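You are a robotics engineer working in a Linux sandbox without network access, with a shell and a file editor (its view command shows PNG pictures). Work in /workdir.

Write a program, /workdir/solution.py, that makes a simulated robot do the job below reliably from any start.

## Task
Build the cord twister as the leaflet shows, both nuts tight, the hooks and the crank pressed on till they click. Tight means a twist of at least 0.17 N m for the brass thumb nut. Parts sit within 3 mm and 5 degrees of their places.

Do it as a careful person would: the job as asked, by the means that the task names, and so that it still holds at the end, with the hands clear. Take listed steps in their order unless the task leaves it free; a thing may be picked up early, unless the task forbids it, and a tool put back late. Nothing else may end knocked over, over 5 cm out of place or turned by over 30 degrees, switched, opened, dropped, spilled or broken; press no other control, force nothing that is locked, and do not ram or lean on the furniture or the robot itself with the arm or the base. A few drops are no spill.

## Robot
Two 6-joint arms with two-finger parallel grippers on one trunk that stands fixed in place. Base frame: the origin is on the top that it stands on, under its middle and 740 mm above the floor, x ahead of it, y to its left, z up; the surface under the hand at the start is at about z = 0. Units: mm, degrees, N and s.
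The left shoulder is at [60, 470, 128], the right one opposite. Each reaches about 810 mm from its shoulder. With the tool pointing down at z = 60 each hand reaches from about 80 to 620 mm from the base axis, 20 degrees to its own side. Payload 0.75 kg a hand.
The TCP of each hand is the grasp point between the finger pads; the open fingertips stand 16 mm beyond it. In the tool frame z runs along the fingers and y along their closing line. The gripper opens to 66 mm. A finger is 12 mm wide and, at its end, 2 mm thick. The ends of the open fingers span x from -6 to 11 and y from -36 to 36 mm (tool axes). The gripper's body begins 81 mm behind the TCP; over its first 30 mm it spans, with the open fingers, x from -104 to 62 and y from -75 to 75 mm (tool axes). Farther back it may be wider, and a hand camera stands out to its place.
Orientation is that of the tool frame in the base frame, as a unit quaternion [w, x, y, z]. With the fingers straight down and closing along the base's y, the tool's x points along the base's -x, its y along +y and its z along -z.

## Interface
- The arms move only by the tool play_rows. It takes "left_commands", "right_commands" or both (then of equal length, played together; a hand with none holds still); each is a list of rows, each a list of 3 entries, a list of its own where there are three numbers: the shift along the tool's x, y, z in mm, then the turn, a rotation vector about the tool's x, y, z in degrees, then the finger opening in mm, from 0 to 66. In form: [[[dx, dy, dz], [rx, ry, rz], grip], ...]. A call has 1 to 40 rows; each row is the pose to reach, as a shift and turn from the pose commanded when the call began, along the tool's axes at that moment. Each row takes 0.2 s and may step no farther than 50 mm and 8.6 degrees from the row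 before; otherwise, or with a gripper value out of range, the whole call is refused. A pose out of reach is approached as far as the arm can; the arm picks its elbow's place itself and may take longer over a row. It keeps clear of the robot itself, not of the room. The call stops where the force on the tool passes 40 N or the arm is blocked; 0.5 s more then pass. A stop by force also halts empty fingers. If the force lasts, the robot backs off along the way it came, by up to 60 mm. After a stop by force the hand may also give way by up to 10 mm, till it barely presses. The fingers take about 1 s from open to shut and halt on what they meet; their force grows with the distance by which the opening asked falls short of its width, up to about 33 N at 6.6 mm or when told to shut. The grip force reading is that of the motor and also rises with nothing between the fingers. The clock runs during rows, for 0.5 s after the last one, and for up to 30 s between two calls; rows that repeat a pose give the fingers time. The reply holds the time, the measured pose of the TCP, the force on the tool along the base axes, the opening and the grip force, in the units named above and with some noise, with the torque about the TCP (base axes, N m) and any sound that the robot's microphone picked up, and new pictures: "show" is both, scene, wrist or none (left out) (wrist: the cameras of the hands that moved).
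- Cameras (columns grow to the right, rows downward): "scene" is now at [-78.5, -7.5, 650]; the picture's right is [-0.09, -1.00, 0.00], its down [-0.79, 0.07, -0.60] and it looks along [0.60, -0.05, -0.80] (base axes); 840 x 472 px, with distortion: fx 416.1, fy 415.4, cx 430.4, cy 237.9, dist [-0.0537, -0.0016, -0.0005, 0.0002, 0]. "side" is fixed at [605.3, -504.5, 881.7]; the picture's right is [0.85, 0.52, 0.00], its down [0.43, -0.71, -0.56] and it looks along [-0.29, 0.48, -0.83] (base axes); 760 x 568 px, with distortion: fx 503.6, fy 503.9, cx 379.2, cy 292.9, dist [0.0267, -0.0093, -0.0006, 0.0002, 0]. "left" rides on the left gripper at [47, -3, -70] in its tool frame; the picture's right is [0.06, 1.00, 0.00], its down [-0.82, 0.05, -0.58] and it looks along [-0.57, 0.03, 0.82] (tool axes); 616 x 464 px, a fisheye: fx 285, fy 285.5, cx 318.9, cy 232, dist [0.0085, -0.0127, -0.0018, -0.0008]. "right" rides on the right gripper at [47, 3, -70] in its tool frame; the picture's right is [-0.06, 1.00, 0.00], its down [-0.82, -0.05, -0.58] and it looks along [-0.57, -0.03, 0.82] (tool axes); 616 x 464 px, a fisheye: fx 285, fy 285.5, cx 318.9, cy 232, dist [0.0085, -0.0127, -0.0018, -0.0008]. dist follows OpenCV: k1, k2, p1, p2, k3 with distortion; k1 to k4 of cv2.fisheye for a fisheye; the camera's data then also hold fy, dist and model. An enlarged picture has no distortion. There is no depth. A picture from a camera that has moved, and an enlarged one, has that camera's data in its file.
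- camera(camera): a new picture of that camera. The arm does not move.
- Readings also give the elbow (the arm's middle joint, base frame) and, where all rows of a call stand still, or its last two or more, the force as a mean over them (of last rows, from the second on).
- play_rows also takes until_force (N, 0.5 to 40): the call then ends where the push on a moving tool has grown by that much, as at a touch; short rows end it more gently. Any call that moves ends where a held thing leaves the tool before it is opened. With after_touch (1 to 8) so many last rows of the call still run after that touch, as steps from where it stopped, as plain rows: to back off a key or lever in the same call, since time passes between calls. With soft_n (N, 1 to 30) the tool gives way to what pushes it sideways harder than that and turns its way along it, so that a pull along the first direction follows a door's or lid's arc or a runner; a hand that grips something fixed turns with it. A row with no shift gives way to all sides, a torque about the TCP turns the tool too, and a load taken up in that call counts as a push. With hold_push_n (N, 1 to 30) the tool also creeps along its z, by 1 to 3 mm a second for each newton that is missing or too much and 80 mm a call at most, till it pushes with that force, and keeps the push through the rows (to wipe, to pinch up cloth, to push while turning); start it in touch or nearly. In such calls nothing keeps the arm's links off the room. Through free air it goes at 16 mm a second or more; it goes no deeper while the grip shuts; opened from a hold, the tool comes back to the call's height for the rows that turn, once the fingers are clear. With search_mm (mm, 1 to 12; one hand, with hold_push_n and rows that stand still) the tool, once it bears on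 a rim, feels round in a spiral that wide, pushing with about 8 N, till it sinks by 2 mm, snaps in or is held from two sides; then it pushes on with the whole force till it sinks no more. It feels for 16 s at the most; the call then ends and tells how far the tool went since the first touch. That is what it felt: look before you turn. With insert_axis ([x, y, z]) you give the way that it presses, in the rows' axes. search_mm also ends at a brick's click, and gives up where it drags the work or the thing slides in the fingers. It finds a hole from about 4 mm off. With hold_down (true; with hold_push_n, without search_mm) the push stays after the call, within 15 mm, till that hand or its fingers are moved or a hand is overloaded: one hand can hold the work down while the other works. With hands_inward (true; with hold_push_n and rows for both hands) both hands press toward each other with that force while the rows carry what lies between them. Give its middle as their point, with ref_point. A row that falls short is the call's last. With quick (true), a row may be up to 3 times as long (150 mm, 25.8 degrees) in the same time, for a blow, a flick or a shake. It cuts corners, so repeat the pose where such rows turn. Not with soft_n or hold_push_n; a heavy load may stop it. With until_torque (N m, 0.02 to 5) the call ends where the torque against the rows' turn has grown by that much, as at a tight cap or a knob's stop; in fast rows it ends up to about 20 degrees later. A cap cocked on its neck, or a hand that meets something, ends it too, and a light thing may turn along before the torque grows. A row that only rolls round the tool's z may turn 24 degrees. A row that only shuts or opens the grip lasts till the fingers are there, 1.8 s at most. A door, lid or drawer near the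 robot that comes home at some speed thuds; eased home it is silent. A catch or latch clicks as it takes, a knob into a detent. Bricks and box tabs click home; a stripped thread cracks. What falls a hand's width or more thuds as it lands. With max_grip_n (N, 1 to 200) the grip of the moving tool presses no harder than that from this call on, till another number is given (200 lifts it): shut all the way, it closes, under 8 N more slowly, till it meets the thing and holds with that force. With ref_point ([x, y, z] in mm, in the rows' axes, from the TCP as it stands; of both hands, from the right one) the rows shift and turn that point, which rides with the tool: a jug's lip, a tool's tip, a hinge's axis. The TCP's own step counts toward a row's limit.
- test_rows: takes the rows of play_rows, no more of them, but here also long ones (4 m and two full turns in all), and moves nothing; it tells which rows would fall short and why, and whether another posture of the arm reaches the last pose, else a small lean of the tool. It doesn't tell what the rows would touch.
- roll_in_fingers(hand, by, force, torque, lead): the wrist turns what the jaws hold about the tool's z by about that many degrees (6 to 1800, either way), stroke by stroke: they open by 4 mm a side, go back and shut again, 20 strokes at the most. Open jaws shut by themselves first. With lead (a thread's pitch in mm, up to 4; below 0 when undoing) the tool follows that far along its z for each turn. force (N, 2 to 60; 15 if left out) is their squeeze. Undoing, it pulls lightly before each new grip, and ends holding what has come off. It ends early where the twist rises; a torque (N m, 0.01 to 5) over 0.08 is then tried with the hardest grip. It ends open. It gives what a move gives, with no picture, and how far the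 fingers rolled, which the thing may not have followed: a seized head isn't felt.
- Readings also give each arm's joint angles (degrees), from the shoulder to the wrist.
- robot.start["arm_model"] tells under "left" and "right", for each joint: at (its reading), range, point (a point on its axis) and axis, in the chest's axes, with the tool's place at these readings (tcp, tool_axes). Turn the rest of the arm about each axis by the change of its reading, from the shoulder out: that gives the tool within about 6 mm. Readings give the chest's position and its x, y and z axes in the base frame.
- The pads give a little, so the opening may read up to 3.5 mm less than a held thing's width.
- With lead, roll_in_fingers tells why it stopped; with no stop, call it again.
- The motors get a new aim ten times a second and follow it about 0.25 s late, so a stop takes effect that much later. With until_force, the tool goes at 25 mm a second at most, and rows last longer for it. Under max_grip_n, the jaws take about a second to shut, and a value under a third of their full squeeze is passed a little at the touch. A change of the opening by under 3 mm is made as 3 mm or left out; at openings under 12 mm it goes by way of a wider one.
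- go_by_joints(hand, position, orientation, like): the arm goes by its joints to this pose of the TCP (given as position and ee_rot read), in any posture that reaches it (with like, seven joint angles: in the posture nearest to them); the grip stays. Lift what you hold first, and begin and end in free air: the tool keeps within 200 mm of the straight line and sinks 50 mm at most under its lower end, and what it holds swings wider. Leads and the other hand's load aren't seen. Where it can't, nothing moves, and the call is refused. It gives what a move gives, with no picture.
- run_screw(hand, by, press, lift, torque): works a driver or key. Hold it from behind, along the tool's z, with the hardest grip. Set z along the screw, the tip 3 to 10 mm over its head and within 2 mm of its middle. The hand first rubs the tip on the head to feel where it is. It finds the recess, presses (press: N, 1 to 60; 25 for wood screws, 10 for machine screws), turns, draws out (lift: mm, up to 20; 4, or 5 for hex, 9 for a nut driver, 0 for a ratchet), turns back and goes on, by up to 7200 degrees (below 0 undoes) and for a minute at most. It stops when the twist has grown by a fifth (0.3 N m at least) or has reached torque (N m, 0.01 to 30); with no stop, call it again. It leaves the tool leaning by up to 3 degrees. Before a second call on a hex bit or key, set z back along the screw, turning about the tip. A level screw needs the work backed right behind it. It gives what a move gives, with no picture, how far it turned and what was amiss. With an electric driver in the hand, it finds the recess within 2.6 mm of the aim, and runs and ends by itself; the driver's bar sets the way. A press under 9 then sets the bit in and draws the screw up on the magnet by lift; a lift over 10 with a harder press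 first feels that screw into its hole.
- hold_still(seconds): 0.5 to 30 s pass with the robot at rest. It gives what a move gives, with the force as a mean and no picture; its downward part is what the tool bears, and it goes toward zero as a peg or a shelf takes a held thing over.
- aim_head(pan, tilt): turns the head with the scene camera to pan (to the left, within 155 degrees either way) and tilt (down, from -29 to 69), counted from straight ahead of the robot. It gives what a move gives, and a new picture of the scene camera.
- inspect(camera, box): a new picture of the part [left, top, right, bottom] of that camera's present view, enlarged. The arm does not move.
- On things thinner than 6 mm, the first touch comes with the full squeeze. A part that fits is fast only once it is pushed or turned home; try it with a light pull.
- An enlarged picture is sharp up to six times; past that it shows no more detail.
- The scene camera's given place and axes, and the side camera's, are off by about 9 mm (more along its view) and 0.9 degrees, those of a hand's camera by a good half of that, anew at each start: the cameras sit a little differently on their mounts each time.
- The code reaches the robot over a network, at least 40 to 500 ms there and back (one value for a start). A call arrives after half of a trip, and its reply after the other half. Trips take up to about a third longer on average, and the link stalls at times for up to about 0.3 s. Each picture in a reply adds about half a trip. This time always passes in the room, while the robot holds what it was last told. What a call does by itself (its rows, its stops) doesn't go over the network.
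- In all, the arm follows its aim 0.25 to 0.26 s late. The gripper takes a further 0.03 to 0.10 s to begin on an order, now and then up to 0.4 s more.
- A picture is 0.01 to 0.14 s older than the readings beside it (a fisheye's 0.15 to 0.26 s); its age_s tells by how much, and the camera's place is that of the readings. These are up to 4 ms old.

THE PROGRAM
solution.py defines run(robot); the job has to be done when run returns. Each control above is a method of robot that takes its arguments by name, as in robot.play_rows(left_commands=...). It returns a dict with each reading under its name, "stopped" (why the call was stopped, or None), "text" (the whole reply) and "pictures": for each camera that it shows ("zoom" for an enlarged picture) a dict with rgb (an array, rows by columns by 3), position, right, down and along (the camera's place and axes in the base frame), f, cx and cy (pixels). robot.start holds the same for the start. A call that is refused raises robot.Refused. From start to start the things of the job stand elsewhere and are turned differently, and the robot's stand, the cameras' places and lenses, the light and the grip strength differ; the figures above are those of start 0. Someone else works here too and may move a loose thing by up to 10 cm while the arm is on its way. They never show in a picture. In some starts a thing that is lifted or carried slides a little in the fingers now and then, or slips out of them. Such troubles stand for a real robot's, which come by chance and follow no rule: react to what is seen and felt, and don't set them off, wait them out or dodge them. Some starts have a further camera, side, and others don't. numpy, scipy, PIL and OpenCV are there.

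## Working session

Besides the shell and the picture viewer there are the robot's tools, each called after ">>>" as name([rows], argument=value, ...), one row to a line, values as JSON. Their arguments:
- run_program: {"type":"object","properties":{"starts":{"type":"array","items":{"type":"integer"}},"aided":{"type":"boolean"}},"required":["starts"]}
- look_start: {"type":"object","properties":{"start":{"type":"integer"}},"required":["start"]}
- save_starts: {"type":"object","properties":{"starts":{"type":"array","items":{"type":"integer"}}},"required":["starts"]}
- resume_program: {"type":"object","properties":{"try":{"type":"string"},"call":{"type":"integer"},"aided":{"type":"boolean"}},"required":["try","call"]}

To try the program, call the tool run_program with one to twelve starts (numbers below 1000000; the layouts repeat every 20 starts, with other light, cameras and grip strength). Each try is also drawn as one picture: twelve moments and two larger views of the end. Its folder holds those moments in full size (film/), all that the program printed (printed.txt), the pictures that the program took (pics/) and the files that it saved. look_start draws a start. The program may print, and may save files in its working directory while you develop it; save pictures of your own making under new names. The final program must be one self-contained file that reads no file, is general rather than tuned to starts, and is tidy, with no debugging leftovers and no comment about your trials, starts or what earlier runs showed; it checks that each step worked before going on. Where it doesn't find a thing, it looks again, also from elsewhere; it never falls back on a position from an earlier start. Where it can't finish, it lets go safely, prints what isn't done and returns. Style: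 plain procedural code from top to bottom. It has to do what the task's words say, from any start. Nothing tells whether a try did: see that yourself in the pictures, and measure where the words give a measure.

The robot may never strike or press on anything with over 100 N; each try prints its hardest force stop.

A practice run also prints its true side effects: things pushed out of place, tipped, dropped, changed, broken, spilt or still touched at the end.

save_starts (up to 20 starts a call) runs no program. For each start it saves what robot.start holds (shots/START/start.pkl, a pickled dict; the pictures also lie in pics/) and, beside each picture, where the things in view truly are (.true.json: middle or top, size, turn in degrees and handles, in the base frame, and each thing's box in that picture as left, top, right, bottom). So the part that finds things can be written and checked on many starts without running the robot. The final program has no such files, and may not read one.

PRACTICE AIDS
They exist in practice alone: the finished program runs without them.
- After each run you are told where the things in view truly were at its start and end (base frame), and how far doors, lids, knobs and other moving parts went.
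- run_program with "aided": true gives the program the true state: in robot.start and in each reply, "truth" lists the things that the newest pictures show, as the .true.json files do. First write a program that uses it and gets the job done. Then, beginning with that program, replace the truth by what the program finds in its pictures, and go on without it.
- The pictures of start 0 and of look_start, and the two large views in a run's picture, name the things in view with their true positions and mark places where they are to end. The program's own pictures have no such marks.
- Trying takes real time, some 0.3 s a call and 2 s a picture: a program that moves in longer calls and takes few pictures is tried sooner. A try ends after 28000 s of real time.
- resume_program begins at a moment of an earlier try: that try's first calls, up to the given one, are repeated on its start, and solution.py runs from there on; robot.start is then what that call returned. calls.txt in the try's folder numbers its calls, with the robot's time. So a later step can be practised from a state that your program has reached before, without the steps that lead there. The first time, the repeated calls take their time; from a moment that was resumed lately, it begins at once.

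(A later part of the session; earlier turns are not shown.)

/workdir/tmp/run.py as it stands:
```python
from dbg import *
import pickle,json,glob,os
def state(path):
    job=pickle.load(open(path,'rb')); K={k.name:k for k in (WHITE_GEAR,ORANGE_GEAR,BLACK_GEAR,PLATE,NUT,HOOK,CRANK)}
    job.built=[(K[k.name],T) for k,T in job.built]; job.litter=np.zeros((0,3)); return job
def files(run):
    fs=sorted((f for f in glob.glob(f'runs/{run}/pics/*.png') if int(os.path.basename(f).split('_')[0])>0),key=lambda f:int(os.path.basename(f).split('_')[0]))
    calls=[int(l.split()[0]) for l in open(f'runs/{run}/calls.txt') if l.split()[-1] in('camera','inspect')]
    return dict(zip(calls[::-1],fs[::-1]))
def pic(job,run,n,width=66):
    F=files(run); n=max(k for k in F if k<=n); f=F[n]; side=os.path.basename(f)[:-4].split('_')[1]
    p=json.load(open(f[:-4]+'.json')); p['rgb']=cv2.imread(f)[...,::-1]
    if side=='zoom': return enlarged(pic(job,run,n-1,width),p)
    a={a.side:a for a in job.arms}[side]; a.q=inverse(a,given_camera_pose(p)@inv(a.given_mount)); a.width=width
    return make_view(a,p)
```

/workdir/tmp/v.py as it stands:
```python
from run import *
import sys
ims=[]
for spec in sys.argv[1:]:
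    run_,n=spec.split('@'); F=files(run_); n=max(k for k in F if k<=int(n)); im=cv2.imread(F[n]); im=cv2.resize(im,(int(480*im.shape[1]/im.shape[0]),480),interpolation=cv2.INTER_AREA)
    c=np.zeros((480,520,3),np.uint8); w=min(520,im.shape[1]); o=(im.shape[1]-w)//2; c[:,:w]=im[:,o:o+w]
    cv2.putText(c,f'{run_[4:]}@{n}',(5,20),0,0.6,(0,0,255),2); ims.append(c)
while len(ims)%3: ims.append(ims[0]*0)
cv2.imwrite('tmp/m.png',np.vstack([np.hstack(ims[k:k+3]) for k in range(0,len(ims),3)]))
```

>>> run_program(starts=[38,39,25,26,27,28,29,30], aided=true)

```text
start 38: the program ran to its end; ended at 3534 s after 1311 calls; force stops 1, the hardest at 40 N; side effects: none; picture: runs/035_start38/film.png
truly, at the start (base frame, mm): cord twister bed middle [262.0, 29.0, 26.0], turned 11.0 degrees; plain white gear middle [332.0, 192.0, 12.0], turned -23.0 degrees; plain white gear middle [381.0, 343.0, 12.0], turned -82.0 degrees; orange hook gear middle [401.0, 415.0, 22.0], turned 66.0 degrees; orange hook gear middle [272.0, 162.0, 23.0], turned -116.0 degrees; orange hook gear middle [267.0, 238.0, 23.0], turned 74.0 degrees; large black gear middle [305.0, 358.0, 23.0], turned -87.0 degrees; cover plate middle [314.0, -398.0, 17.0], turned -1.0 degrees; brass thumb nut middle [267.0, -182.0, 7.0], turned 176.0 degrees; brass thumb nut middle [255.0, -264.0, 13.0], turned 52.0 degrees; red hook middle [337.0, -303.0, 14.0], turned 56.0 degrees; red hook middle [313.0, -226.0, 14.0], turned -39.0 degrees; red hook middle [465.0, -355.0, 8.0], turned 176.0 degrees; black crank middle [181.0, -250.0, 16.0], turned 178.0 degrees; parts board middle [309.0, 283.0, 7.0], turned -87.0 degrees; leaflet middle [570.0, -20.0, 133.0], turned -90.0 degrees
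truly, at the end (base frame, mm): cord twister bed middle [262.0, 29.0, 26.0], turned 11.0 degrees; plain white gear middle [277.0, 32.0, 24.0], turned 26.0 degrees; plain white gear middle [217.0, 20.0, 24.0], turned -64.0 degrees; orange hook gear middle [198.0, 43.0, 35.0], turned 74.0 degrees; orange hook gear middle [208.0, -8.0, 35.0], turned -109.0 degrees; orange hook gear middle [248.0, 26.0, 35.0], turned 101.0 degrees; large black gear middle [315.0, 39.0, 35.0], turned -69.0 degrees; cover plate middle [266.0, 29.0, 34.0], turned 11.0 degrees; brass thumb nut middle [158.0, 9.0, 50.0], turned 100.0 degrees; brass thumb nut middle [374.0, 51.0, 50.0], turned -16.0 degrees; red hook middle [248.0, 27.0, 61.0], turned -159.0 degrees; red hook middle [208.0, -8.0, 61.0], turned 15.0 degrees; red hook middle [198.0, 43.0, 61.0], turned -27.0 degrees; black crank middle [306.0, 28.0, 61.0], turned -127.0 degrees; yellow t-shirt middle [312.0, 591.0, 32.0], its own corners (two of the hem, then the upper outer ends) [[391.0, 595.0, 1.0], [319.0, 587.0, 1.0], [263.0, 689.0, 1.0], [367.0, 514.0, 1.0]], the middle of its top edge [228.0, 614.0, 5.0], 20% lying open; leaflet middle [570.0, -20.0, 133.0], turned -90.0 degrees

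start 39: the program ran to its end; ended at 2636 s after 1186 calls; force stops 1, the hardest at 40 N; side effects: none; picture: runs/035_start39/film.png
truly, at the start (base frame, mm): cord twister bed middle [317.0, 0.0, 26.0], turned 165.0 degrees; plain white gear middle [300.0, 405.0, 12.0], turned -58.0 degrees; plain white gear middle [317.0, 296.0, 12.0], turned 130.0 degrees; orange hook gear middle [467.0, 458.0, 23.0], turned -143.0 degrees; orange hook gear middle [471.0, 331.0, 23.0], turned -141.0 degrees; orange hook gear middle [381.0, 210.0, 20.0], turned -67.0 degrees; large black gear middle [377.0, 459.0, 23.0], turned 170.0 degrees; cover plate middle [367.0, -341.0, 17.0], turned 1.0 degrees; brass thumb nut middle [429.0, -133.0, 7.0], turned -36.0 degrees; brass thumb nut middle [515.0, -247.0, 9.0], turned 77.0 degrees; red hook middle [355.0, -262.0, 14.0], turned -62.0 degrees; red hook middle [476.0, -96.0, 8.0], turned 85.0 degrees; red hook middle [365.0, -139.0, 10.0], turned 177.0 degrees; black crank middle [260.0, -216.0, 14.0], turned 29.0 degrees; parts board middle [366.0, -271.0, 10.0], turned -89.0 degrees; leaflet middle [631.0, 70.0, 133.0], turned -89.0 degrees
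truly, at the end (base frame, mm): cord twister bed middle [317.0, 0.0, 26.0], turned 165.0 degrees; plain white gear middle [302.0, 4.0, 24.0], turned -90.0 degrees; plain white gear middle [361.0, -12.0, 24.0], turned 89.0 degrees; orange hook gear middle [383.0, 10.0, 35.0], turned 75.0 degrees; orange hook gear middle [368.0, -41.0, 35.0], turned 165.0 degrees; orange hook gear middle [331.0, -4.0, 35.0], turned 14.0 degrees; large black gear middle [266.0, 14.0, 35.0], turned 104.0 degrees; cover plate middle [313.0, 0.0, 34.0], turned 165.0 degrees; brass thumb nut middle [420.0, -28.0, 50.0], turned -108.0 degrees; brass thumb nut middle [207.0, 30.0, 50.0], turned 118.0 degrees; red hook middle [331.0, -4.0, 61.0], turned -103.0 degrees; red hook middle [368.0, -42.0, 61.0], turned 112.0 degrees; red hook middle [382.0, 9.0, 61.0], turned -162.0 degrees; black crank middle [262.0, 27.0, 61.0], turned 104.0 degrees; parts board middle [364.0, -272.0, 10.0], turned -89.0 degrees; leaflet middle [631.0, 70.0, 133.0], turned -89.0 degrees

start 25: the program ran to its end; ended at 2093 s after 939 calls; force stops 0; side effects: none; picture: runs/035_start25/film.png
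truly, at the start (base frame, mm): cord twister bed middle [328.0, -32.0, 26.0], turned 42.0 degrees; plain white gear middle [428.0, 287.0, 12.0], turned -32.0 degrees; plain white gear middle [354.0, 148.0, 10.0], turned -59.0 degrees; orange hook gear middle [467.0, 405.0, 21.0], turned -124.0 degrees; orange hook gear middle [420.0, 192.0, 23.0], turned 116.0 degrees; orange hook gear middle [311.0, 272.0, 23.0], turned -89.0 degrees; large black gear middle [380.0, 387.0, 23.0], turned -75.0 degrees; cover plate middle [344.0, -399.0, 17.0], turned -5.0 degrees; brass thumb nut middle [519.0, -311.0, 7.0], turned -156.0 degrees; brass thumb nut middle [342.0, -291.0, 13.0], turned 170.0 degrees; red hook middle [386.0, -301.0, 14.0], turned 114.0 degrees; red hook middle [310.0, -218.0, 14.0], turned 6.0 degrees; red hook middle [435.0, -317.0, 14.0], turned 101.0 degrees; black crank middle [242.0, -305.0, 14.0], turned -3.0 degrees; parts board middle [365.0, 275.0, 7.0], turned -90.0 degrees; parts board middle [351.0, -330.0, 10.0], turned -95.0 degrees
truly, at the end (base frame, mm): cord twister bed middle [328.0, -32.0, 26.0], turned 42.0 degrees; plain white gear middle [294.0, -62.0, 24.0], turned -123.0 degrees; plain white gear middle [340.0, -22.0, 24.0], turned -128.0 degrees; orange hook gear middle [301.0, -91.0, 35.0], turned 41.0 degrees; orange hook gear middle [266.0, -52.0, 35.0], turned 131.0 degrees; orange hook gear middle [317.0, -42.0, 35.0], turned -168.0 degrees; large black gear middle [369.0, 4.0, 35.0], turned -174.0 degrees; cover plate middle [332.0, -29.0, 34.0], turned 41.0 degrees; brass thumb nut middle [413.0, 44.0, 50.0], turned -139.0 degrees; brass thumb nut middle [249.0, -102.0, 50.0], turned -49.0 degrees; red hook middle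 [301.0, -91.0, 61.0], turned 166.0 degrees; red hook middle [317.0, -42.0, 61.0], turned -35.0 degrees; red hook middle [266.0, -52.0, 61.0], turned 19.0 degrees; black crank middle [363.0, 16.0, 61.0], turned 114.0 degrees; yellow t-shirt middle [362.0, 591.0, 32.0], its own corners (two of the hem, then the upper outer ends) [[441.0, 596.0, 1.0], [369.0, 587.0, 1.0], [312.0, 689.0, 1.0], [417.0, 514.0, 1.0]], the middle of its top edge [278.0, 614.0, 5.0], 20% lying open; leaflet middle [633.0, -24.0, 133.0], turned -90.0 degrees

start 26: the program ran to its end; ended at 3160 s after 1212 calls; force stops 0; side effects: none; picture: runs/035_start26/film.png
truly, at the start (base frame, mm): cord twister bed middle [313.0, 45.0, 26.0], turned -158.0 degrees; plain white gear middle [418.0, 310.0, 12.0], turned 147.0 degrees; plain white gear middle [383.0, 230.0, 12.0], turned -144.0 degrees; orange hook gear middle [304.0, 303.0, 23.0], turned 132.0 degrees; orange hook gear middle [443.0, 230.0, 23.0], turned -92.0 degrees; orange hook gear middle [465.0, 378.0, 23.0], turned 37.0 degrees; large black gear middle [302.0, 410.0, 23.0], turned -63.0 degrees; cover plate middle [352.0, -343.0, 17.0], turned 0.0 degrees; brass thumb nut middle [323.0, -272.0, 13.0], turned 171.0 degrees; brass thumb nut middle [503.0, -221.0, 9.0], turned -95.0 degrees; red hook middle [445.0, -150.0, 8.0], turned 14.0 degrees; red hook middle [433.0, -196.0, 14.0], turned -31.0 degrees; red hook middle [514.0, -292.0, 8.0], turned -46.0 degrees; black crank middle [225.0, -221.0, 16.0], turned -135.0 degrees; parts board middle [360.0, 308.0, 7.0], turned -92.0 degrees; parts board middle [352.0, -273.0, 10.0], turned -90.0 degrees
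truly, at the end (base frame, mm): cord twister bed middle [313.0, 45.0, 26.0], turned -158.0 degrees; plain white gear middle [298.0, 39.0, 24.0], turned -174.0 degrees; plain white gear middle [355.0, 61.0, 24.0], turned -143.0 degrees; orange hook gear middle [326.0, 50.0, 35.0], turned 172.0 degrees; orange hook gear middle [359.0, 91.0, 35.0], turned 170.0 degrees; orange hook gear middle [379.0, 43.0, 35.0], turned -39.0 degrees; large black gear middle [263.0, 25.0, 35.0], turned -57.0 degrees; cover plate middle [309.0, 43.0, 34.0], turned -159.0 degrees; brass thumb nut middle [207.0, 3.0, 50.0], turned 173.0 degrees; brass thumb nut middle [195.0, 380.0, 7.0], turned 2.0 degrees; red hook middle [326.0, 50.0, 61.0], turned -4.0 degrees; red hook middle [379.0, 42.0, 61.0], turned -172.0 degrees; red hook middle [359.0, 91.0, 61.0], turned 177.0 degrees; black crank middle [257.0, 12.0, 61.0], turned -113.0 degrees; parts board middle [359.0, 308.0, 7.0], turned -92.0 degrees; yellow t-shirt middle [362.0, 639.0, 29.0], its own corners (two of the hem, then the upper outer ends) [[441.0, 645.0, 1.0], [369.0, 637.0, 1.0], [313.0, 739.0, 1.0], [417.0, 564.0, 1.0]], the middle of its top edge [278.0, 664.0, 5.0], 20% lying open
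FAIL thumb nut;

start 27: the program ran to its end; ended at 2983 s after 1476 calls; force stops 1, the hardest at 40 N; side effects: none; picture: runs/035_start27/film.png
truly, at the start (base frame, mm): cord twister bed middle [290.0, -37.0, 26.0], turned -18.0 degrees; plain white gear middle [400.0, 275.0, 12.0], turned -90.0 degrees; plain white gear middle [265.0, 148.0, 10.0], turned -110.0 degrees; orange hook gear middle [250.0, 386.0, 23.0], turned 152.0 degrees; orange hook gear middle [438.0, 412.0, 20.0], turned 22.0 degrees; orange hook gear middle [257.0, 255.0, 23.0], turned 55.0 degrees; large black gear middle [365.0, 151.0, 22.0], turned -21.0 degrees; cover plate middle [315.0, -385.0, 17.0], turned 0.0 degrees; brass thumb nut middle [410.0, -213.0, 13.0], turned 114.0 degrees; brass thumb nut middle [273.0, -200.0, 13.0], turned -45.0 degrees; red hook middle [339.0, -298.0, 14.0], turned 143.0 degrees; red hook middle [251.0, -248.0, 14.0], turned -172.0 degrees; red hook middle [353.0, -220.0, 14.0], turned 134.0 degrees; black crank middle [214.0, -309.0, 14.0], turned -112.0 degrees; parts board middle [315.0, 275.0, 7.0], turned -90.0 degrees; parts board middle [315.0, -315.0, 10.0], turned -90.0 degrees
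truly, at the end (base frame, mm): cord twister bed middle [290.0, -37.0, 26.0], turned -18.0 degrees; plain white gear middle [248.0, -23.0, 24.0], turned -64.0 degrees; plain white gear middle [298.0, 103.0, 17.0], turned -53.0 degrees; orange hook gear middle [225.0, -43.0, 35.0], turned 72.0 degrees; orange hook gear middle [241.0, 7.0, 35.0], turned 43.0 degrees; orange hook gear middle [277.0, -32.0, 35.0], turned 101.0 degrees; large black gear middle [342.0, -53.0, 35.0], turned -19.0 degrees; cover plate middle [295.0, -38.0, 34.0], turned -18.0 degrees; brass thumb nut middle [399.0, -72.0, 50.0], turned 177.0 degrees; brass thumb nut middle [189.0, -4.0, 50.0], turned -24.0 degrees; red hook middle [277.0, -32.0, 61.0], turned 147.0 degrees; red hook middle [225.0, -43.0, 61.0], turned 7.0 degrees; red hook middle [241.0, 7.0, 61.0], turned -164.0 degrees; black crank middle [331.0, -63.0, 61.0], turned -138.0 degrees; leaflet middle [575.0, -39.0, 133.0], turned -91.0 degrees; yellow t-shirt middle [312.0, 591.0, 32.0], its own corners (two of the hem, then the upper outer ends) [[391.0, 595.0, 1.0], [319.0, 587.0, 1.0], [263.0, 689.0, 1.0], [367.0, 514.0, 1.0]], the middle of its top edge [228.0, 614.0, 5.0], 20% lying open
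FAIL white gear;

start 28: the program ran to its end; ended at 2889 s after 1180 calls; force stops 0; side effects: none; picture: runs/035_start28/film.png
truly, at the start (base frame, mm): cord twister bed middle [264.0, -11.0, 26.0], turned -17.0 degrees; plain white gear middle [418.0, 402.0, 10.0], turned 0.0 degrees; plain white gear middle [382.0, 172.0, 12.0], turned 17.0 degrees; orange hook gear middle [400.0, 350.0, 23.0], turned -90.0 degrees; orange hook gear middle [271.0, 284.0, 23.0], turned 19.0 degrees; orange hook gear middle [378.0, 282.0, 23.0], turned -30.0 degrees; large black gear middle [283.0, 349.0, 23.0], turned 18.0 degrees; cover plate middle [315.0, -385.0, 17.0], turned 0.0 degrees; brass thumb nut middle [430.0, -248.0, 13.0], turned -23.0 degrees; brass thumb nut middle [274.0, -201.0, 13.0], turned 30.0 degrees; red hook middle [300.0, -314.0, 14.0], turned -166.0 degrees; red hook middle [332.0, -194.0, 14.0], turned -31.0 degrees; red hook middle [312.0, -276.0, 14.0], turned 74.0 degrees; black crank middle [54.0, -189.0, 8.0], turned -162.0 degrees; parts board middle [315.0, -315.0, 10.0], turned -90.0 degrees; leaflet middle [580.0, -13.0, 133.0], turned -90.0 degrees
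truly, at the end (base frame, mm):

start 29: the program ran to its end; ended at 2138 s after 966 calls; force stops 0; side effects: none; picture: runs/035_start29/film.png
truly, at the start (base frame, mm): cord twister bed middle [258.0, -31.0, 26.0], turned 30.0 degrees; plain white gear middle [252.0, 286.0, 12.0], turned 5.0 degrees; plain white gear middle [332.0, 189.0, 12.0], turned 39.0 degrees; orange hook gear middle [258.0, 218.0, 23.0], turned 86.0 degrees; orange hook gear middle [346.0, 273.0, 23.0], turned -164.0 degrees; orange hook gear middle [421.0, 252.0, 23.0], turned 98.0 degrees; large black gear middle [278.0, 355.0, 23.0], turned 23.0 degrees; cover plate middle [315.0, -385.0, 17.0], turned 0.0 degrees; brass thumb nut middle [436.0, -295.0, 13.0], turned -63.0 degrees; brass thumb nut middle [391.0, -277.0, 13.0], turned 29.0 degrees; red hook middle [276.0, -226.0, 14.0], turned -19.0 degrees; red hook middle [268.0, -450.0, 8.0], turned -87.0 degrees; red hook middle [365.0, -181.0, 8.0], turned 171.0 degrees; black crank middle [40.0, -223.0, 8.0], turned -100.0 degrees; parts board middle [307.0, 271.0, 7.0], turned -95.0 degrees; leaflet middle [570.0, -20.0, 133.0], turned -90.0 degrees
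truly, at the end (base frame, mm): cord twister bed middle [258.0, -30.0, 26.0], turned 30.0 degrees; plain white gear middle [218.0, -53.0, 24.0], turned -33.0 degrees; plain white gear middle [272.0, -23.0, 24.0], turned 116.0 degrees; orange hook gear middle [245.0, -37.0, 35.0], turned -16.0 degrees; orange hook gear middle [219.0, -83.0, 35.0], turned -69.0 degrees; orange hook gear middle [192.0, -37.0, 35.0], turned 110.0 degrees; large black gear middle [304.0, -3.0, 35.0], turned -74.0 degrees; cover plate middle [261.0, -28.0, 34.0], turned 30.0 degrees; brass thumb nut middle [356.0, 26.0, 50.0], turned -80.0 degrees; brass thumb nut middle [166.0, -83.0, 50.0], turned 14.0 degrees; red hook middle [219.0, -83.0, 61.0], turned 69.0 degrees; red hook middle [245.0, -37.0, 61.0], turned -105.0 degrees; red hook middle [192.0, -37.0, 61.0], turned -141.0 degrees; black crank middle [18.0, -339.0, 8.0], turned 94.0 degrees; yellow t-shirt middle [312.0, 591.0, 32.0], its own corners (two of the hem, then the upper outer ends) [[391.0, 595.0, 1.0], [319.0, 587.0, 1.0], [263.0, 689.0, 1.0], [367.0, 514.0, 1.0]], the middle of its top edge [228.0, 614.0, 5.0], 20% lying open; parts board middle [304.0, 270.0, 7.0], turned -96.0 degrees
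d(arm, q)) for q in aims[:count]], aims[count - 1], **options):
           ~~~~^^^^^^^^^^^^^^^^^^^^^^^^^^^^^^^^^^^^^^^^^^^^^^^^^^^^^^^^^^^^^^^^^^^^^^^^^^^^^^^^^^^^^^^^^^
  File "solution.py", line 326, in send
    take_reading(arm, arm.robot.play_rows(**{arm.side + "_commands": rows}, **options))
                      ~~~~~~~~~~~~~~~~~~~^^^^^^^^^^^^^^^^^^^^^^^^^^^^^^^^^^^^^^^^^^^^^
  File "solution.py", line 1743, in call
    r=f(**k); s.n+=1
           ~~~~~~~~~~~~^^
Refused: row 37 steps farther than a row can; nothing moved

start 30: the program ran to its end; ended at 2187 s after 1026 calls; force stops 0; side effects: none; picture: runs/035_start30/film.png
truly, at the start (base frame, mm): cord twister bed middle [280.0, -13.0, 26.0], turned -36.0 degrees; plain white gear middle [392.0, 403.0, 10.0], turned -167.0 degrees; plain white gear middle [342.0, 227.0, 12.0], turned -179.0 degrees; orange hook gear middle [409.0, 330.0, 23.0], turned 25.0 degrees; orange hook gear middle [287.0, 220.0, 23.0], turned 27.0 degrees; orange hook gear middle [418.0, 213.0, 23.0], turned 12.0 degrees; large black gear middle [267.0, 339.0, 23.0], turned 87.0 degrees; cover plate middle [315.0, -385.0, 17.0], turned 0.0 degrees; brass thumb nut middle [431.0, -182.0, 7.0], turned -156.0 degrees; brass thumb nut middle [263.0, -241.0, 13.0], turned -155.0 degrees; red hook middle [270.0, -280.0, 14.0], turned 139.0 degrees; red hook middle [443.0, -251.0, 14.0], turned 37.0 degrees; red hook middle [375.0, -244.0, 14.0], turned 78.0 degrees; black crank middle [231.0, -297.0, 14.0], turned 157.0 degrees; parts board middle [315.0, 275.0, 7.0], turned -90.0 degrees; leaflet middle [570.0, -20.0, 133.0], turned -90.0 degrees
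truly, at the end (base frame, mm): cord twister bed middle [280.0, -14.0, 26.0], turned -36.0 degrees; plain white gear middle [293.0, -23.0, 24.0], turned 129.0 degrees; plain white gear middle [244.0, 13.0, 24.0], turned -173.0 degrees; orange hook gear middle [247.0, 43.0, 35.0], turned -6.0 degrees; orange hook gear middle [216.0, 0.0, 35.0], turned -65.0 degrees; orange hook gear middle [268.0, -5.0, 35.0], turned -125.0 degrees; large black gear middle [323.0, -46.0, 35.0], turned 161.0 degrees; cover plate middle [283.0, -17.0, 34.0], turned -36.0 degrees; brass thumb nut middle [195.0, 49.0, 50.0], turned 148.0 degrees; brass thumb nut middle [372.0, -82.0, 50.0], turned -155.0 degrees; red hook middle [268.0, -5.0, 61.0], turned -179.0 degrees; red hook middle [216.0, 0.0, 61.0], turned 29.0 degrees; red hook middle [247.0, 42.0, 61.0], turned -105.0 degrees; black crank middle [314.0, -57.0, 61.0], turned -131.0 degrees; yellow t-shirt middle [312.0, 591.0, 32.0], its own corners (two of the hem, then the upper outer ends) [[391.0, 595.0, 1.0], [319.0, 587.0, 1.0], [262.0, 689.0, 1.0], [367.0, 514.0, 1.0]], the middle of its top edge [228.0, 614.0, 5.0], 20% lying open; leaflet middle [570.0, -20.0, 133.0], turned -90.0 degrees
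```

```bash
cd /workdir; for s in 38 39 25 26 27 28 29 30; do echo "== $s"; awk '/#### DROP/{match($0,/DROP [a-z ]+from/); k=substr($0,RSTART+5,RLENGTH-10); n=substr($1,2)+0; d=1; plans=0; f=""} d&&/\] +find /&&f==""{match($0,/\] t[0-9]+/); f=substr($0,RSTART+2,RLENGTH-2)} d&&/plan_way/{plans++} d&&/bring ====/{printf "%s %s %dp %dc%s; ",k,f,plans,substr($1,2)-n,($0~/None/?" FAIL":""); d=0}' runs/035_start$s/trace.txt; echo; done; grep -H -E "passed its limit|leant|blocked" runs/035_*/trace.txt | cut -c1-160
```

```text
== 38
white gear t0 1p 45c; orange gear t0 1p 41c; black gear t0 1p 40c; cover plate t0 1p 38c; thumb nut t179 4p 171c; thumb nut t179 3p 114c; hook t90 2p 86c; hook t90 1p 44c; crank t90 1p 223c; 
== 39
white gear t0 1p 41c; orange gear t124 2p 93c; black gear t0 1p 44c; cover plate t2 1p 37c; thumb nut t0 1p 46c; thumb nut t164 2p 94c; hook t0 1p 43c; hook t90 2p 69c; crank t120 5p 162c; 
== 25
white gear t11 1p 38c; orange gear t0 1p 51c; black gear t0 1p 43c; cover plate t10 1p 34c; thumb nut t0 1p 49c; thumb nut t1 1p 41c; hook t90 2p 65c; hook t90 1p 50c; crank t26 1p 43c; 
== 26
white gear t1 1p 46c; orange gear t18 1p 43c; black gear t0 1p 46c; cover plate t8 1p 37c; thumb nut t179 9p 285c FAIL; thumb nut t0 1p 42c; hook t90 2p 92c; hook t90 2p 74c; crank t90 1p 43c; 
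== 27
white gear  0p 486c FAIL; orange gear t11 1p 48c; black gear t1 1p 43c; cover plate t5 1p 35c; thumb nut t0 1p 44c; thumb nut t0 1p 39c; hook t82 5p 163c; hook t90 1p 49c; crank t90 2p 69c; 
== 28
white gear t0 1p 43c; orange gear t123 2p 98c; black gear t1 1p 48c; cover plate t8 1p 40c; thumb nut t164 3p 103c; thumb nut t180 3p 142c; hook t108 2p 68c; hook t61 1p 45c; crank t145 4p 122c; 
== 29
white gear t0 1p 48c; orange gear t123 2p 83c; black gear t0 1p 42c; cover plate t8 1p 36c; thumb nut t179 2p 87c; thumb nut t90 1p 49c; hook t90 1p 46c; hook t90 1p 42c; 
== 30
white gear t1 1p 59c; orange gear t0 1p 41c; black gear t0 1p 43c; cover plate t6 1p 37c; thumb nut t0 1p 46c; thumb nut t0 1p 43c; hook t90 1p 49c; hook t90 1p 44c; crank t90 1p 59c; 
runs/035_start27/trace.txt:[1174 4308]        >> play_rows stopped in row 4 (right hand): the force on the tool passed its limit at 40 N (the readings are from 
runs/035_start38/trace.txt:[687 3687]        >> play_rows stopped in row 2 (right hand): the force on the tool passed its limit at 40 N (the readings are from a
runs/035_start39/trace.txt:[1098 5089]        >> play_rows stopped in row 2 (right hand): the force on the tool passed its limit at 40 N (the readings are from 
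```

```bash
cd /workdir && grep -h -B1 "bring ==== thumb nut \[" runs/035_*/trace.txt | grep -oE "true t[0-9]+" | sort | uniq -c; seg() { awk -v k="$2" -v w=$3 '/#### DROP/&&index($0,k){c++; if(c==w)d=1} d{print} d&&/bring ====/{exit}' runs/035_start$1/trace.txt | grep -vE "lag|free_spots|  bed s|^ *File|^    " | cut -c1-170; }; seg 26 "thumb nut" 1; echo; seg 29 crank 1 | head -20; grep -E "^  File.*solution" runs/035_start29/trace.txt | awk '{printf $NF" "}'
```

```text
     14 true t0
      1 true t180
[529 2020]   #### DROP thumb nut from [432.    1.5  90.9] bed-local [-100.1   84.7   90.9] [([477.0, -52.0, 8.0], 179), ([322.0, -272.0, 13.0], 0)]
[529 2020]  put_on False
[541 2060]   fit_part thumb nut s0.81 n267 [472.1 -52.5  15.3] t179 h-56 | err [-4.8 -0.5  0.3] true t179 y-93.0
[541 2060]  find thumb nut [472.1 -52.5  15.3] t179 h-56
[550 2251]  plan_way HOLD22.7 45.1 right yaw259 pitch45 q[ 36.  37.  88.  59.  33. -93.] RELAY to [ 330. -100.   16.] t98 h150
[563 2319]    lower False off 3.2
[563 2319]   reach_round s0.81 n261 moved [-1.1 -1.2 -1.4] grip-in-hand [ 2.8  1.9 -0.3] F[-0.2  0.4 -1.7]
[565 2325]  pick True w22.4
[568 2343]  press 2 [334.4 -99.3  30.1] t99 h150 F[1.9 0.  3.6] 
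[574 2360]  fit_part thumb nut s0.00 n0 [ 333.6 -100.6   28.5] t88 h140 | err [-63.7  12.9  21.7] true t180 y-120.0
[578 2385]  fit_part thumb nut s0.00 n0 [334.4 -99.2  26.9] t78 h150 | err [-63.5  13.3  21.3] true t180 y-120.0
[582 2406]  fit_part thumb nut s0.00 n0 [ 333.6 -101.6   27.6] t99 h150 | err [-64.4  10.9  19.5] true t180 y-120.0
[589 2443]   fit_part thumb nut s0.80 n292 [ 385.6 -110.2   16. ] t179 h38 | err [-6.3 -1.1  2. ] true t180 y-120.0
[589 2443]  find thumb nut [ 385.6 -110.2   16. ] t179 h38
[596 2788]  plan_way HOLD22.7 53.9 left yaw83 pitch45 q[51. 52. 59. 46. 44. 72.] RELAY to [166. 356.  16.] t98 h-150
[608 2866]    lower False off 2.7
[608 2866]   reach_round s0.74 n247 moved [ 1.6  0.8 -1.6] grip-in-hand [ 3.2 -1.  -1.4] F[ 6.5 -6.9 -2. ]
[610 2873]  pick True w22.6
[614 2902]  press 2 [167.4 352.3  34.8] t98 h-149 F[1.5 0.1 3.8] 
[620 2922]  fit_part thumb nut s0.00 n0 [166.6 353.6  33.1] t88 h-140 | err [-33.7 -31.   26.4] true t0 y2.0
[624 2940]  fit_part thumb nut s0.34 n22 [174.5 365.5  36.9] t106 h-137 | err [-25.4 -19.   28. ] true t0 y2.0
[628 2964]  fit_part thumb nut s0.00 n0 [167.4 352.2  31.6] t78 h-150 | err [-33.5 -31.3  26.1] true t0 y2.0
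[639 3078]   fit_part thumb nut s0.43 n30 [330.2 554.2  13.1] t86 h74 | err [137.1 180.9   6.5] true t0 y2.0
[643 3392]   fit_part thumb nut s0.60 n49 [416.6 542.4  12.7] t91 h74 | err [223.5 169.1   5.6] true t0 y2.0
[643 3392]  find thumb nut [416.6 542.4  12.7] t91 h74
[651 3519]  plan_way 16.1 left yaw74 pitch45 q[-29.  34.  93.  30.  88. 146.]
[658 3632]   reach_round s0.06 n15 moved None grip-in-hand None F[1.1 0.2 3.7]
[658 3632]  pick False w37.6
[666 3719]   fit_part thumb nut s0.61 n48 [302.5 748.5  15. ] t97 h-47 | err [112.3 363.4   7.1] true t0 y2.0
[666 3719]  find thumb nut [302.5 748.5  15. ] t97 h-47
[674 3883]  plan_way HOLD22.7 27.6 left yaw-47 pitch45 q[ -25.   24.  111.  -46.   69. -134.] RELAY to [294. 348.   8.] t15 h179
[681 3993]   reach_round s0.09 n24 moved None grip-in-hand None F[2.  0.7 3.3]
[681 3993]  pick False w33.5
[693 4148]   fit_part thumb nut s0.37 n20 [334.2 557.5  13.4] t85 h115 | err [136.2 183.8   7.1] true t0 y2.0
[697 4411]   fit_part thumb nut s0.67 n45 [417.3 542.4  11.2] t81 h76 | err [223.9 169.1   5.3] true t0 y2.0
[697 4411]  find thumb nut [417.3 542.4  11.2] t81 h76
[705 4587]  plan_way 32.1 left yaw76 pitch38 q[-28.  30.  97.  28.  81. 143.]
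[712 4681]   reach_round s0.06 n16 moved None grip-in-hand None F[0.4 1.2 4.4]
[712 4681]  pick False w37.6
[720 4761]   fit_part thumb nut s0.73 n46 [302.5 748.8  14.3] t98 h-47 | err [112.3 363.7   6.3] true t0 y2.0
[720 4761]  find thumb nut [302.5 748.8  14.3] t98 h-47
[728 4942]  plan_way 45.0 left yaw-47 pitch38 q[ -29.   21.  112.  -41.   64. -129.] RELAY to [302. 350.  13.] t30 h176
[735 5052]   reach_round s0.07 n20 moved None grip-in-hand None F[2.5 0.  3.4]
[735 5052]  pick False w37.6
[747 5201]   fit_part thumb nut s0.55 n26 [327.7 555.2  12.1] t78 h71 | err [134.9 181.7   6.5] true t0 y2.0
[751 5456]   fit_part thumb nut s0.69 n49 [418.3 542.4   8. ] t90 h74 | err [225.2 169.2   1. ] true t0 y2.0
[751 5456]  find thumb nut [418.4 542.4   7.7] t90 h74
[759 5604]  plan_way 52.7 left yaw74 pitch27 q[-20.  37.  83.  13.  94. 122.] RELAY to [306. 240.  13.] t30 h176
[766 5653]   reach_round s0.10 n28 moved None grip-in-hand None F[-0.4 -0.4  3.4]
[766 5653]  pick False w37.6
[773 5681]   fit_part thumb nut s0.74 n42 [319.1 747.5  16.9] t110 h-138 | err [119.2 363.1   7.6] true t0 y2.0
[773 5681]  find thumb nut [319.1 747.5  16.9] t110 h-138
[781 5812]  plan_way 34.3 left yaw222 pitch45 q[-50.   4. 146. 159.  15. 165.] RELAY to [304. 350.  13.] t30 h177
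[790 5882]   reach_round s0.08 n24 moved None grip-in-hand None F[-4.3 -3.1  0.9]
[790 5882]  pick False w37.6
[799 5954]   fit_part thumb nut s0.59 n43 [448.4 578.4  14.2] t93 h114 | err [250.6 204.8   6.8] true t0 y2.0
[799 5954]  find thumb nut [447.7 578.5  14.9] t90 h114
[807 6263]  plan_way 16.0 left yaw114 pitch45 q[-38.  27. 106.  48.  68. 130.]
[814 6346]   reach_round s0.00 n0 moved None grip-in-hand None F[1.2 1.1 2.8]
[814 6346]  pick False w37.6
[814 6346] bring ==== thumb nut None

[953 4472]   #### DROP crank from [  94.3 -189.8  138.6] bed-local [-221.6  -54.   138.6] [([18.0, -339.0, 8.0], 89)]
[953 4472]  put_on False
[962 4540]   fit_part crank s0.47 n62 [ 199.3 -109.    36.9] t80 h119 | err [163.7 240.8  41.8] true t89 y94.0
[965 4622] Traceback (most recent call last):
Refused: row 37 steps farther than a row can; nothing moved

run main g bring g find examine close_view look_at travel move_over move_over play play send call 
```

```bash
cd /workdir && cat > seg.sh <<'E'
#!/bin/bash
awk -v k="$2" -v w=$3 '/#### DROP/&&index($0,k){c++; if(c==w)d=1} d{print} d&&/bring ====/{exit}' /workdir/runs/$1/trace.txt | grep -vE "lag|free_spots|  bed s|^ *File|^    |lower True|  find |cut short" | cut -c1-${4:-150}
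E
chmod +x seg.sh; grep -B1 "bring ==== thumb nut \[" runs/035_*/trace.txt | grep "true t180" | cut -c1-170;  grep -h "fit_part thumb nut" runs/035_*/trace.txt | grep -vE "true t[0-9] |s0.[0-3]" | cut -c1-130
```

```text
runs/035_start25/trace.txt-[556 2206]  fit_part thumb nut s0.78 n212 [ 248.5 -102.6   39.4] t0 h-49 | err [-0.5 -0.6 -3.6] true t180 y-49.0
[516 2008]   fit_part thumb nut s0.82 n213 [ 281.7 -231.3    2.4] t0 h-5 | err [-0.3 -0.3 -3.6] true t180 y-20.0
[556 2206]  fit_part thumb nut s0.78 n212 [ 248.5 -102.6   39.4] t0 h-49 | err [-0.5 -0.6 -3.6] true t180 y-49.0
[503 1766]   fit_part thumb nut s0.91 n210 [ 493.4 -223.5    2.2] t23 h8 | err [-7.  -2.  -0.3] true t23 y-95.0
[541 2060]   fit_part thumb nut s0.81 n267 [472.1 -52.5  15.3] t179 h-56 | err [-4.8 -0.5  0.3] true t179 y-93.0
[589 2443]   fit_part thumb nut s0.80 n292 [ 385.6 -110.2   16. ] t179 h38 | err [-6.3 -1.1  2. ] true t180 y-120.0
[567 2355]   fit_part thumb nut s0.86 n273 [ 297.4 -186.5   17.4] t164 h-91 | err [-0.6 -4.4  0.7] true t164 y-26.0
[667 3179]   fit_part thumb nut s0.90 n208 [ 252.8 -199.9    4.7] t37 h52 | err [-0.3 -3.6  0.3] true t37 y0.0
[693 3294]   fit_part thumb nut s0.77 n274 [ 317.8 -142.1   15.4] t180 h32 | err [-0.1 -5.1  1.4] true t180 y-5.0
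[746 3833]   fit_part thumb nut s0.67 n122 [ 300.2 -184.7   12.3] t89 h-135 | err [-0.8 -4.6  0.4] true t90 y136.0
[563 2248]   fit_part thumb nut s0.77 n269 [ 332.9 -276.3   20.8] t179 h4 | err [2.  0.7 0.8] true t180 y9.0
[674 3172]   fit_part thumb nut s0.89 n80 [ 293.4 -315.9   18.1] t91 h-1 | err [ 2.4 -0.1 -0. ] true t90 y-92.0
[623 2429]   fit_part thumb nut s0.89 n57 [ 235.8 -146.1   13.7] t91 h-163 | err [ 4.1 -3.2  1.7] true t90 y-74.0
[495 1949]   fit_part thumb nut s0.80 n263 [ 237.1 -173.3   16.2] t179 h5 | err [5.2 3.7 2.2] true t180 y-11.0
[541 2502]   fit_part thumb nut s0.94 n94 [ 362.6 -195.9   14.3] t90 h36 | err [5.2 6.2 2.3] true t90 y-54.0
[588 2973]   fit_part thumb nut s0.92 n91 [443.8 -97.1  15.1] t91 h94 | err [4.3 6.9 2.9] true t90 y3.0
[708 3768]   fit_part thumb nut s0.81 n222 [ 438.8 -187.    15.8] t179 h-26 | err [9.9 8.  1.8] true t180 y93.0
[733 4075]   fit_part thumb nut s0.82 n281 [ 434.5 -188.4   18.2] t180 h2 | err [5.6 6.6 4.2] true t180 y93.0
[584 2242]   fit_part thumb nut s0.82 n159 [ 516.5 -250.3    3.5] t22 h18 | err [ 4.2 -3.3  1. ] true t22 y77.0
[620 2546]   fit_part thumb nut s0.78 n280 [ 495.8 -255.4   23.7] t164 h2 | err [ 3.7 -3.3  0.9] true t164 y108.0
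[653 2935]  fit_part thumb nut s0.55 n33 [ 356.4 -235.5   32. ] t105 h-173 | err [ 1.7 -0.3 12.2] true t90 y-89.0
[657 2952]  fit_part thumb nut s0.62 n38 [ 357.9 -239.7   29. ] t86 h-179 | err [ 2.9 -3.8 11.5] true t90 y-89.0
[661 2974]  fit_part thumb nut s0.90 n62 [ 359.5 -238.5   18.9] t91 h-179 | err [ 4.5 -2.7  0.7] true t90 y-89.0
```

```bash
cd /workdir && ./seg.sh runs/../035_start27 "white gear" 1 2>/dev/null | head -3;  ./seg.sh 035_start27 "white gear" 1 | head -8; ./py tmp/v.py 035_start25@516 035_start26@589 035_start28@746 035_start26@643 035_start26@720 035_start39@661 && python3 -c "
import cv2; im=cv2.imread('/workdir/tmp/m.png'); cv2.imwrite('/workdir/tmp/m.png',cv2.resize(im,None,fx=.75,fy=.75,interpolation=cv2.INTER_AREA))"
```

```text
[158 550]   #### DROP white gear from [278.2  75.7  86.9] bed-local [-48.3  98.4  86.9] [([298.0, 103.0, 17.0], 90), ([247.0, -23.0, 24.0], 0)]
[158 550]  put_on False
[181 607]   fit_part white gear s0.00 n0 [315.8 104.1   4.3] t38 h11 | err [20.1 -1.8 -7.9] true t90 y-53.0
[188 624]   fit_part white gear s0.00 n0 [569.6 -33.4   4.3] t38 h11 | err [ 273.9 -139.3   -7.9] true t90 y-53.0
[214 700]   fit_part white gear s0.00 n0 [323.7 103.7   4.3] t38 h16 | err [27.1  4.1 -7.9] true t90 y-53.0
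[218 711]   fit_part white gear s0.00 n0 [542.  -20.9   4.3] t38 h16 | err [ 247.7 -123.4   -7.9] true t90 y-53.0
[225 729]   fit_part white gear s0.00 n0 [477.   -5.9   4.3] t38 h16 | err [ 182.7 -108.4   -7.9] true t90 y-53.0
[229 738]   fit_part white gear s0.00 n0 [543.3 -18.4   4.3] t38 h11 | err [ 247.6 -124.3   -7.9] true t90 y-53.0
```

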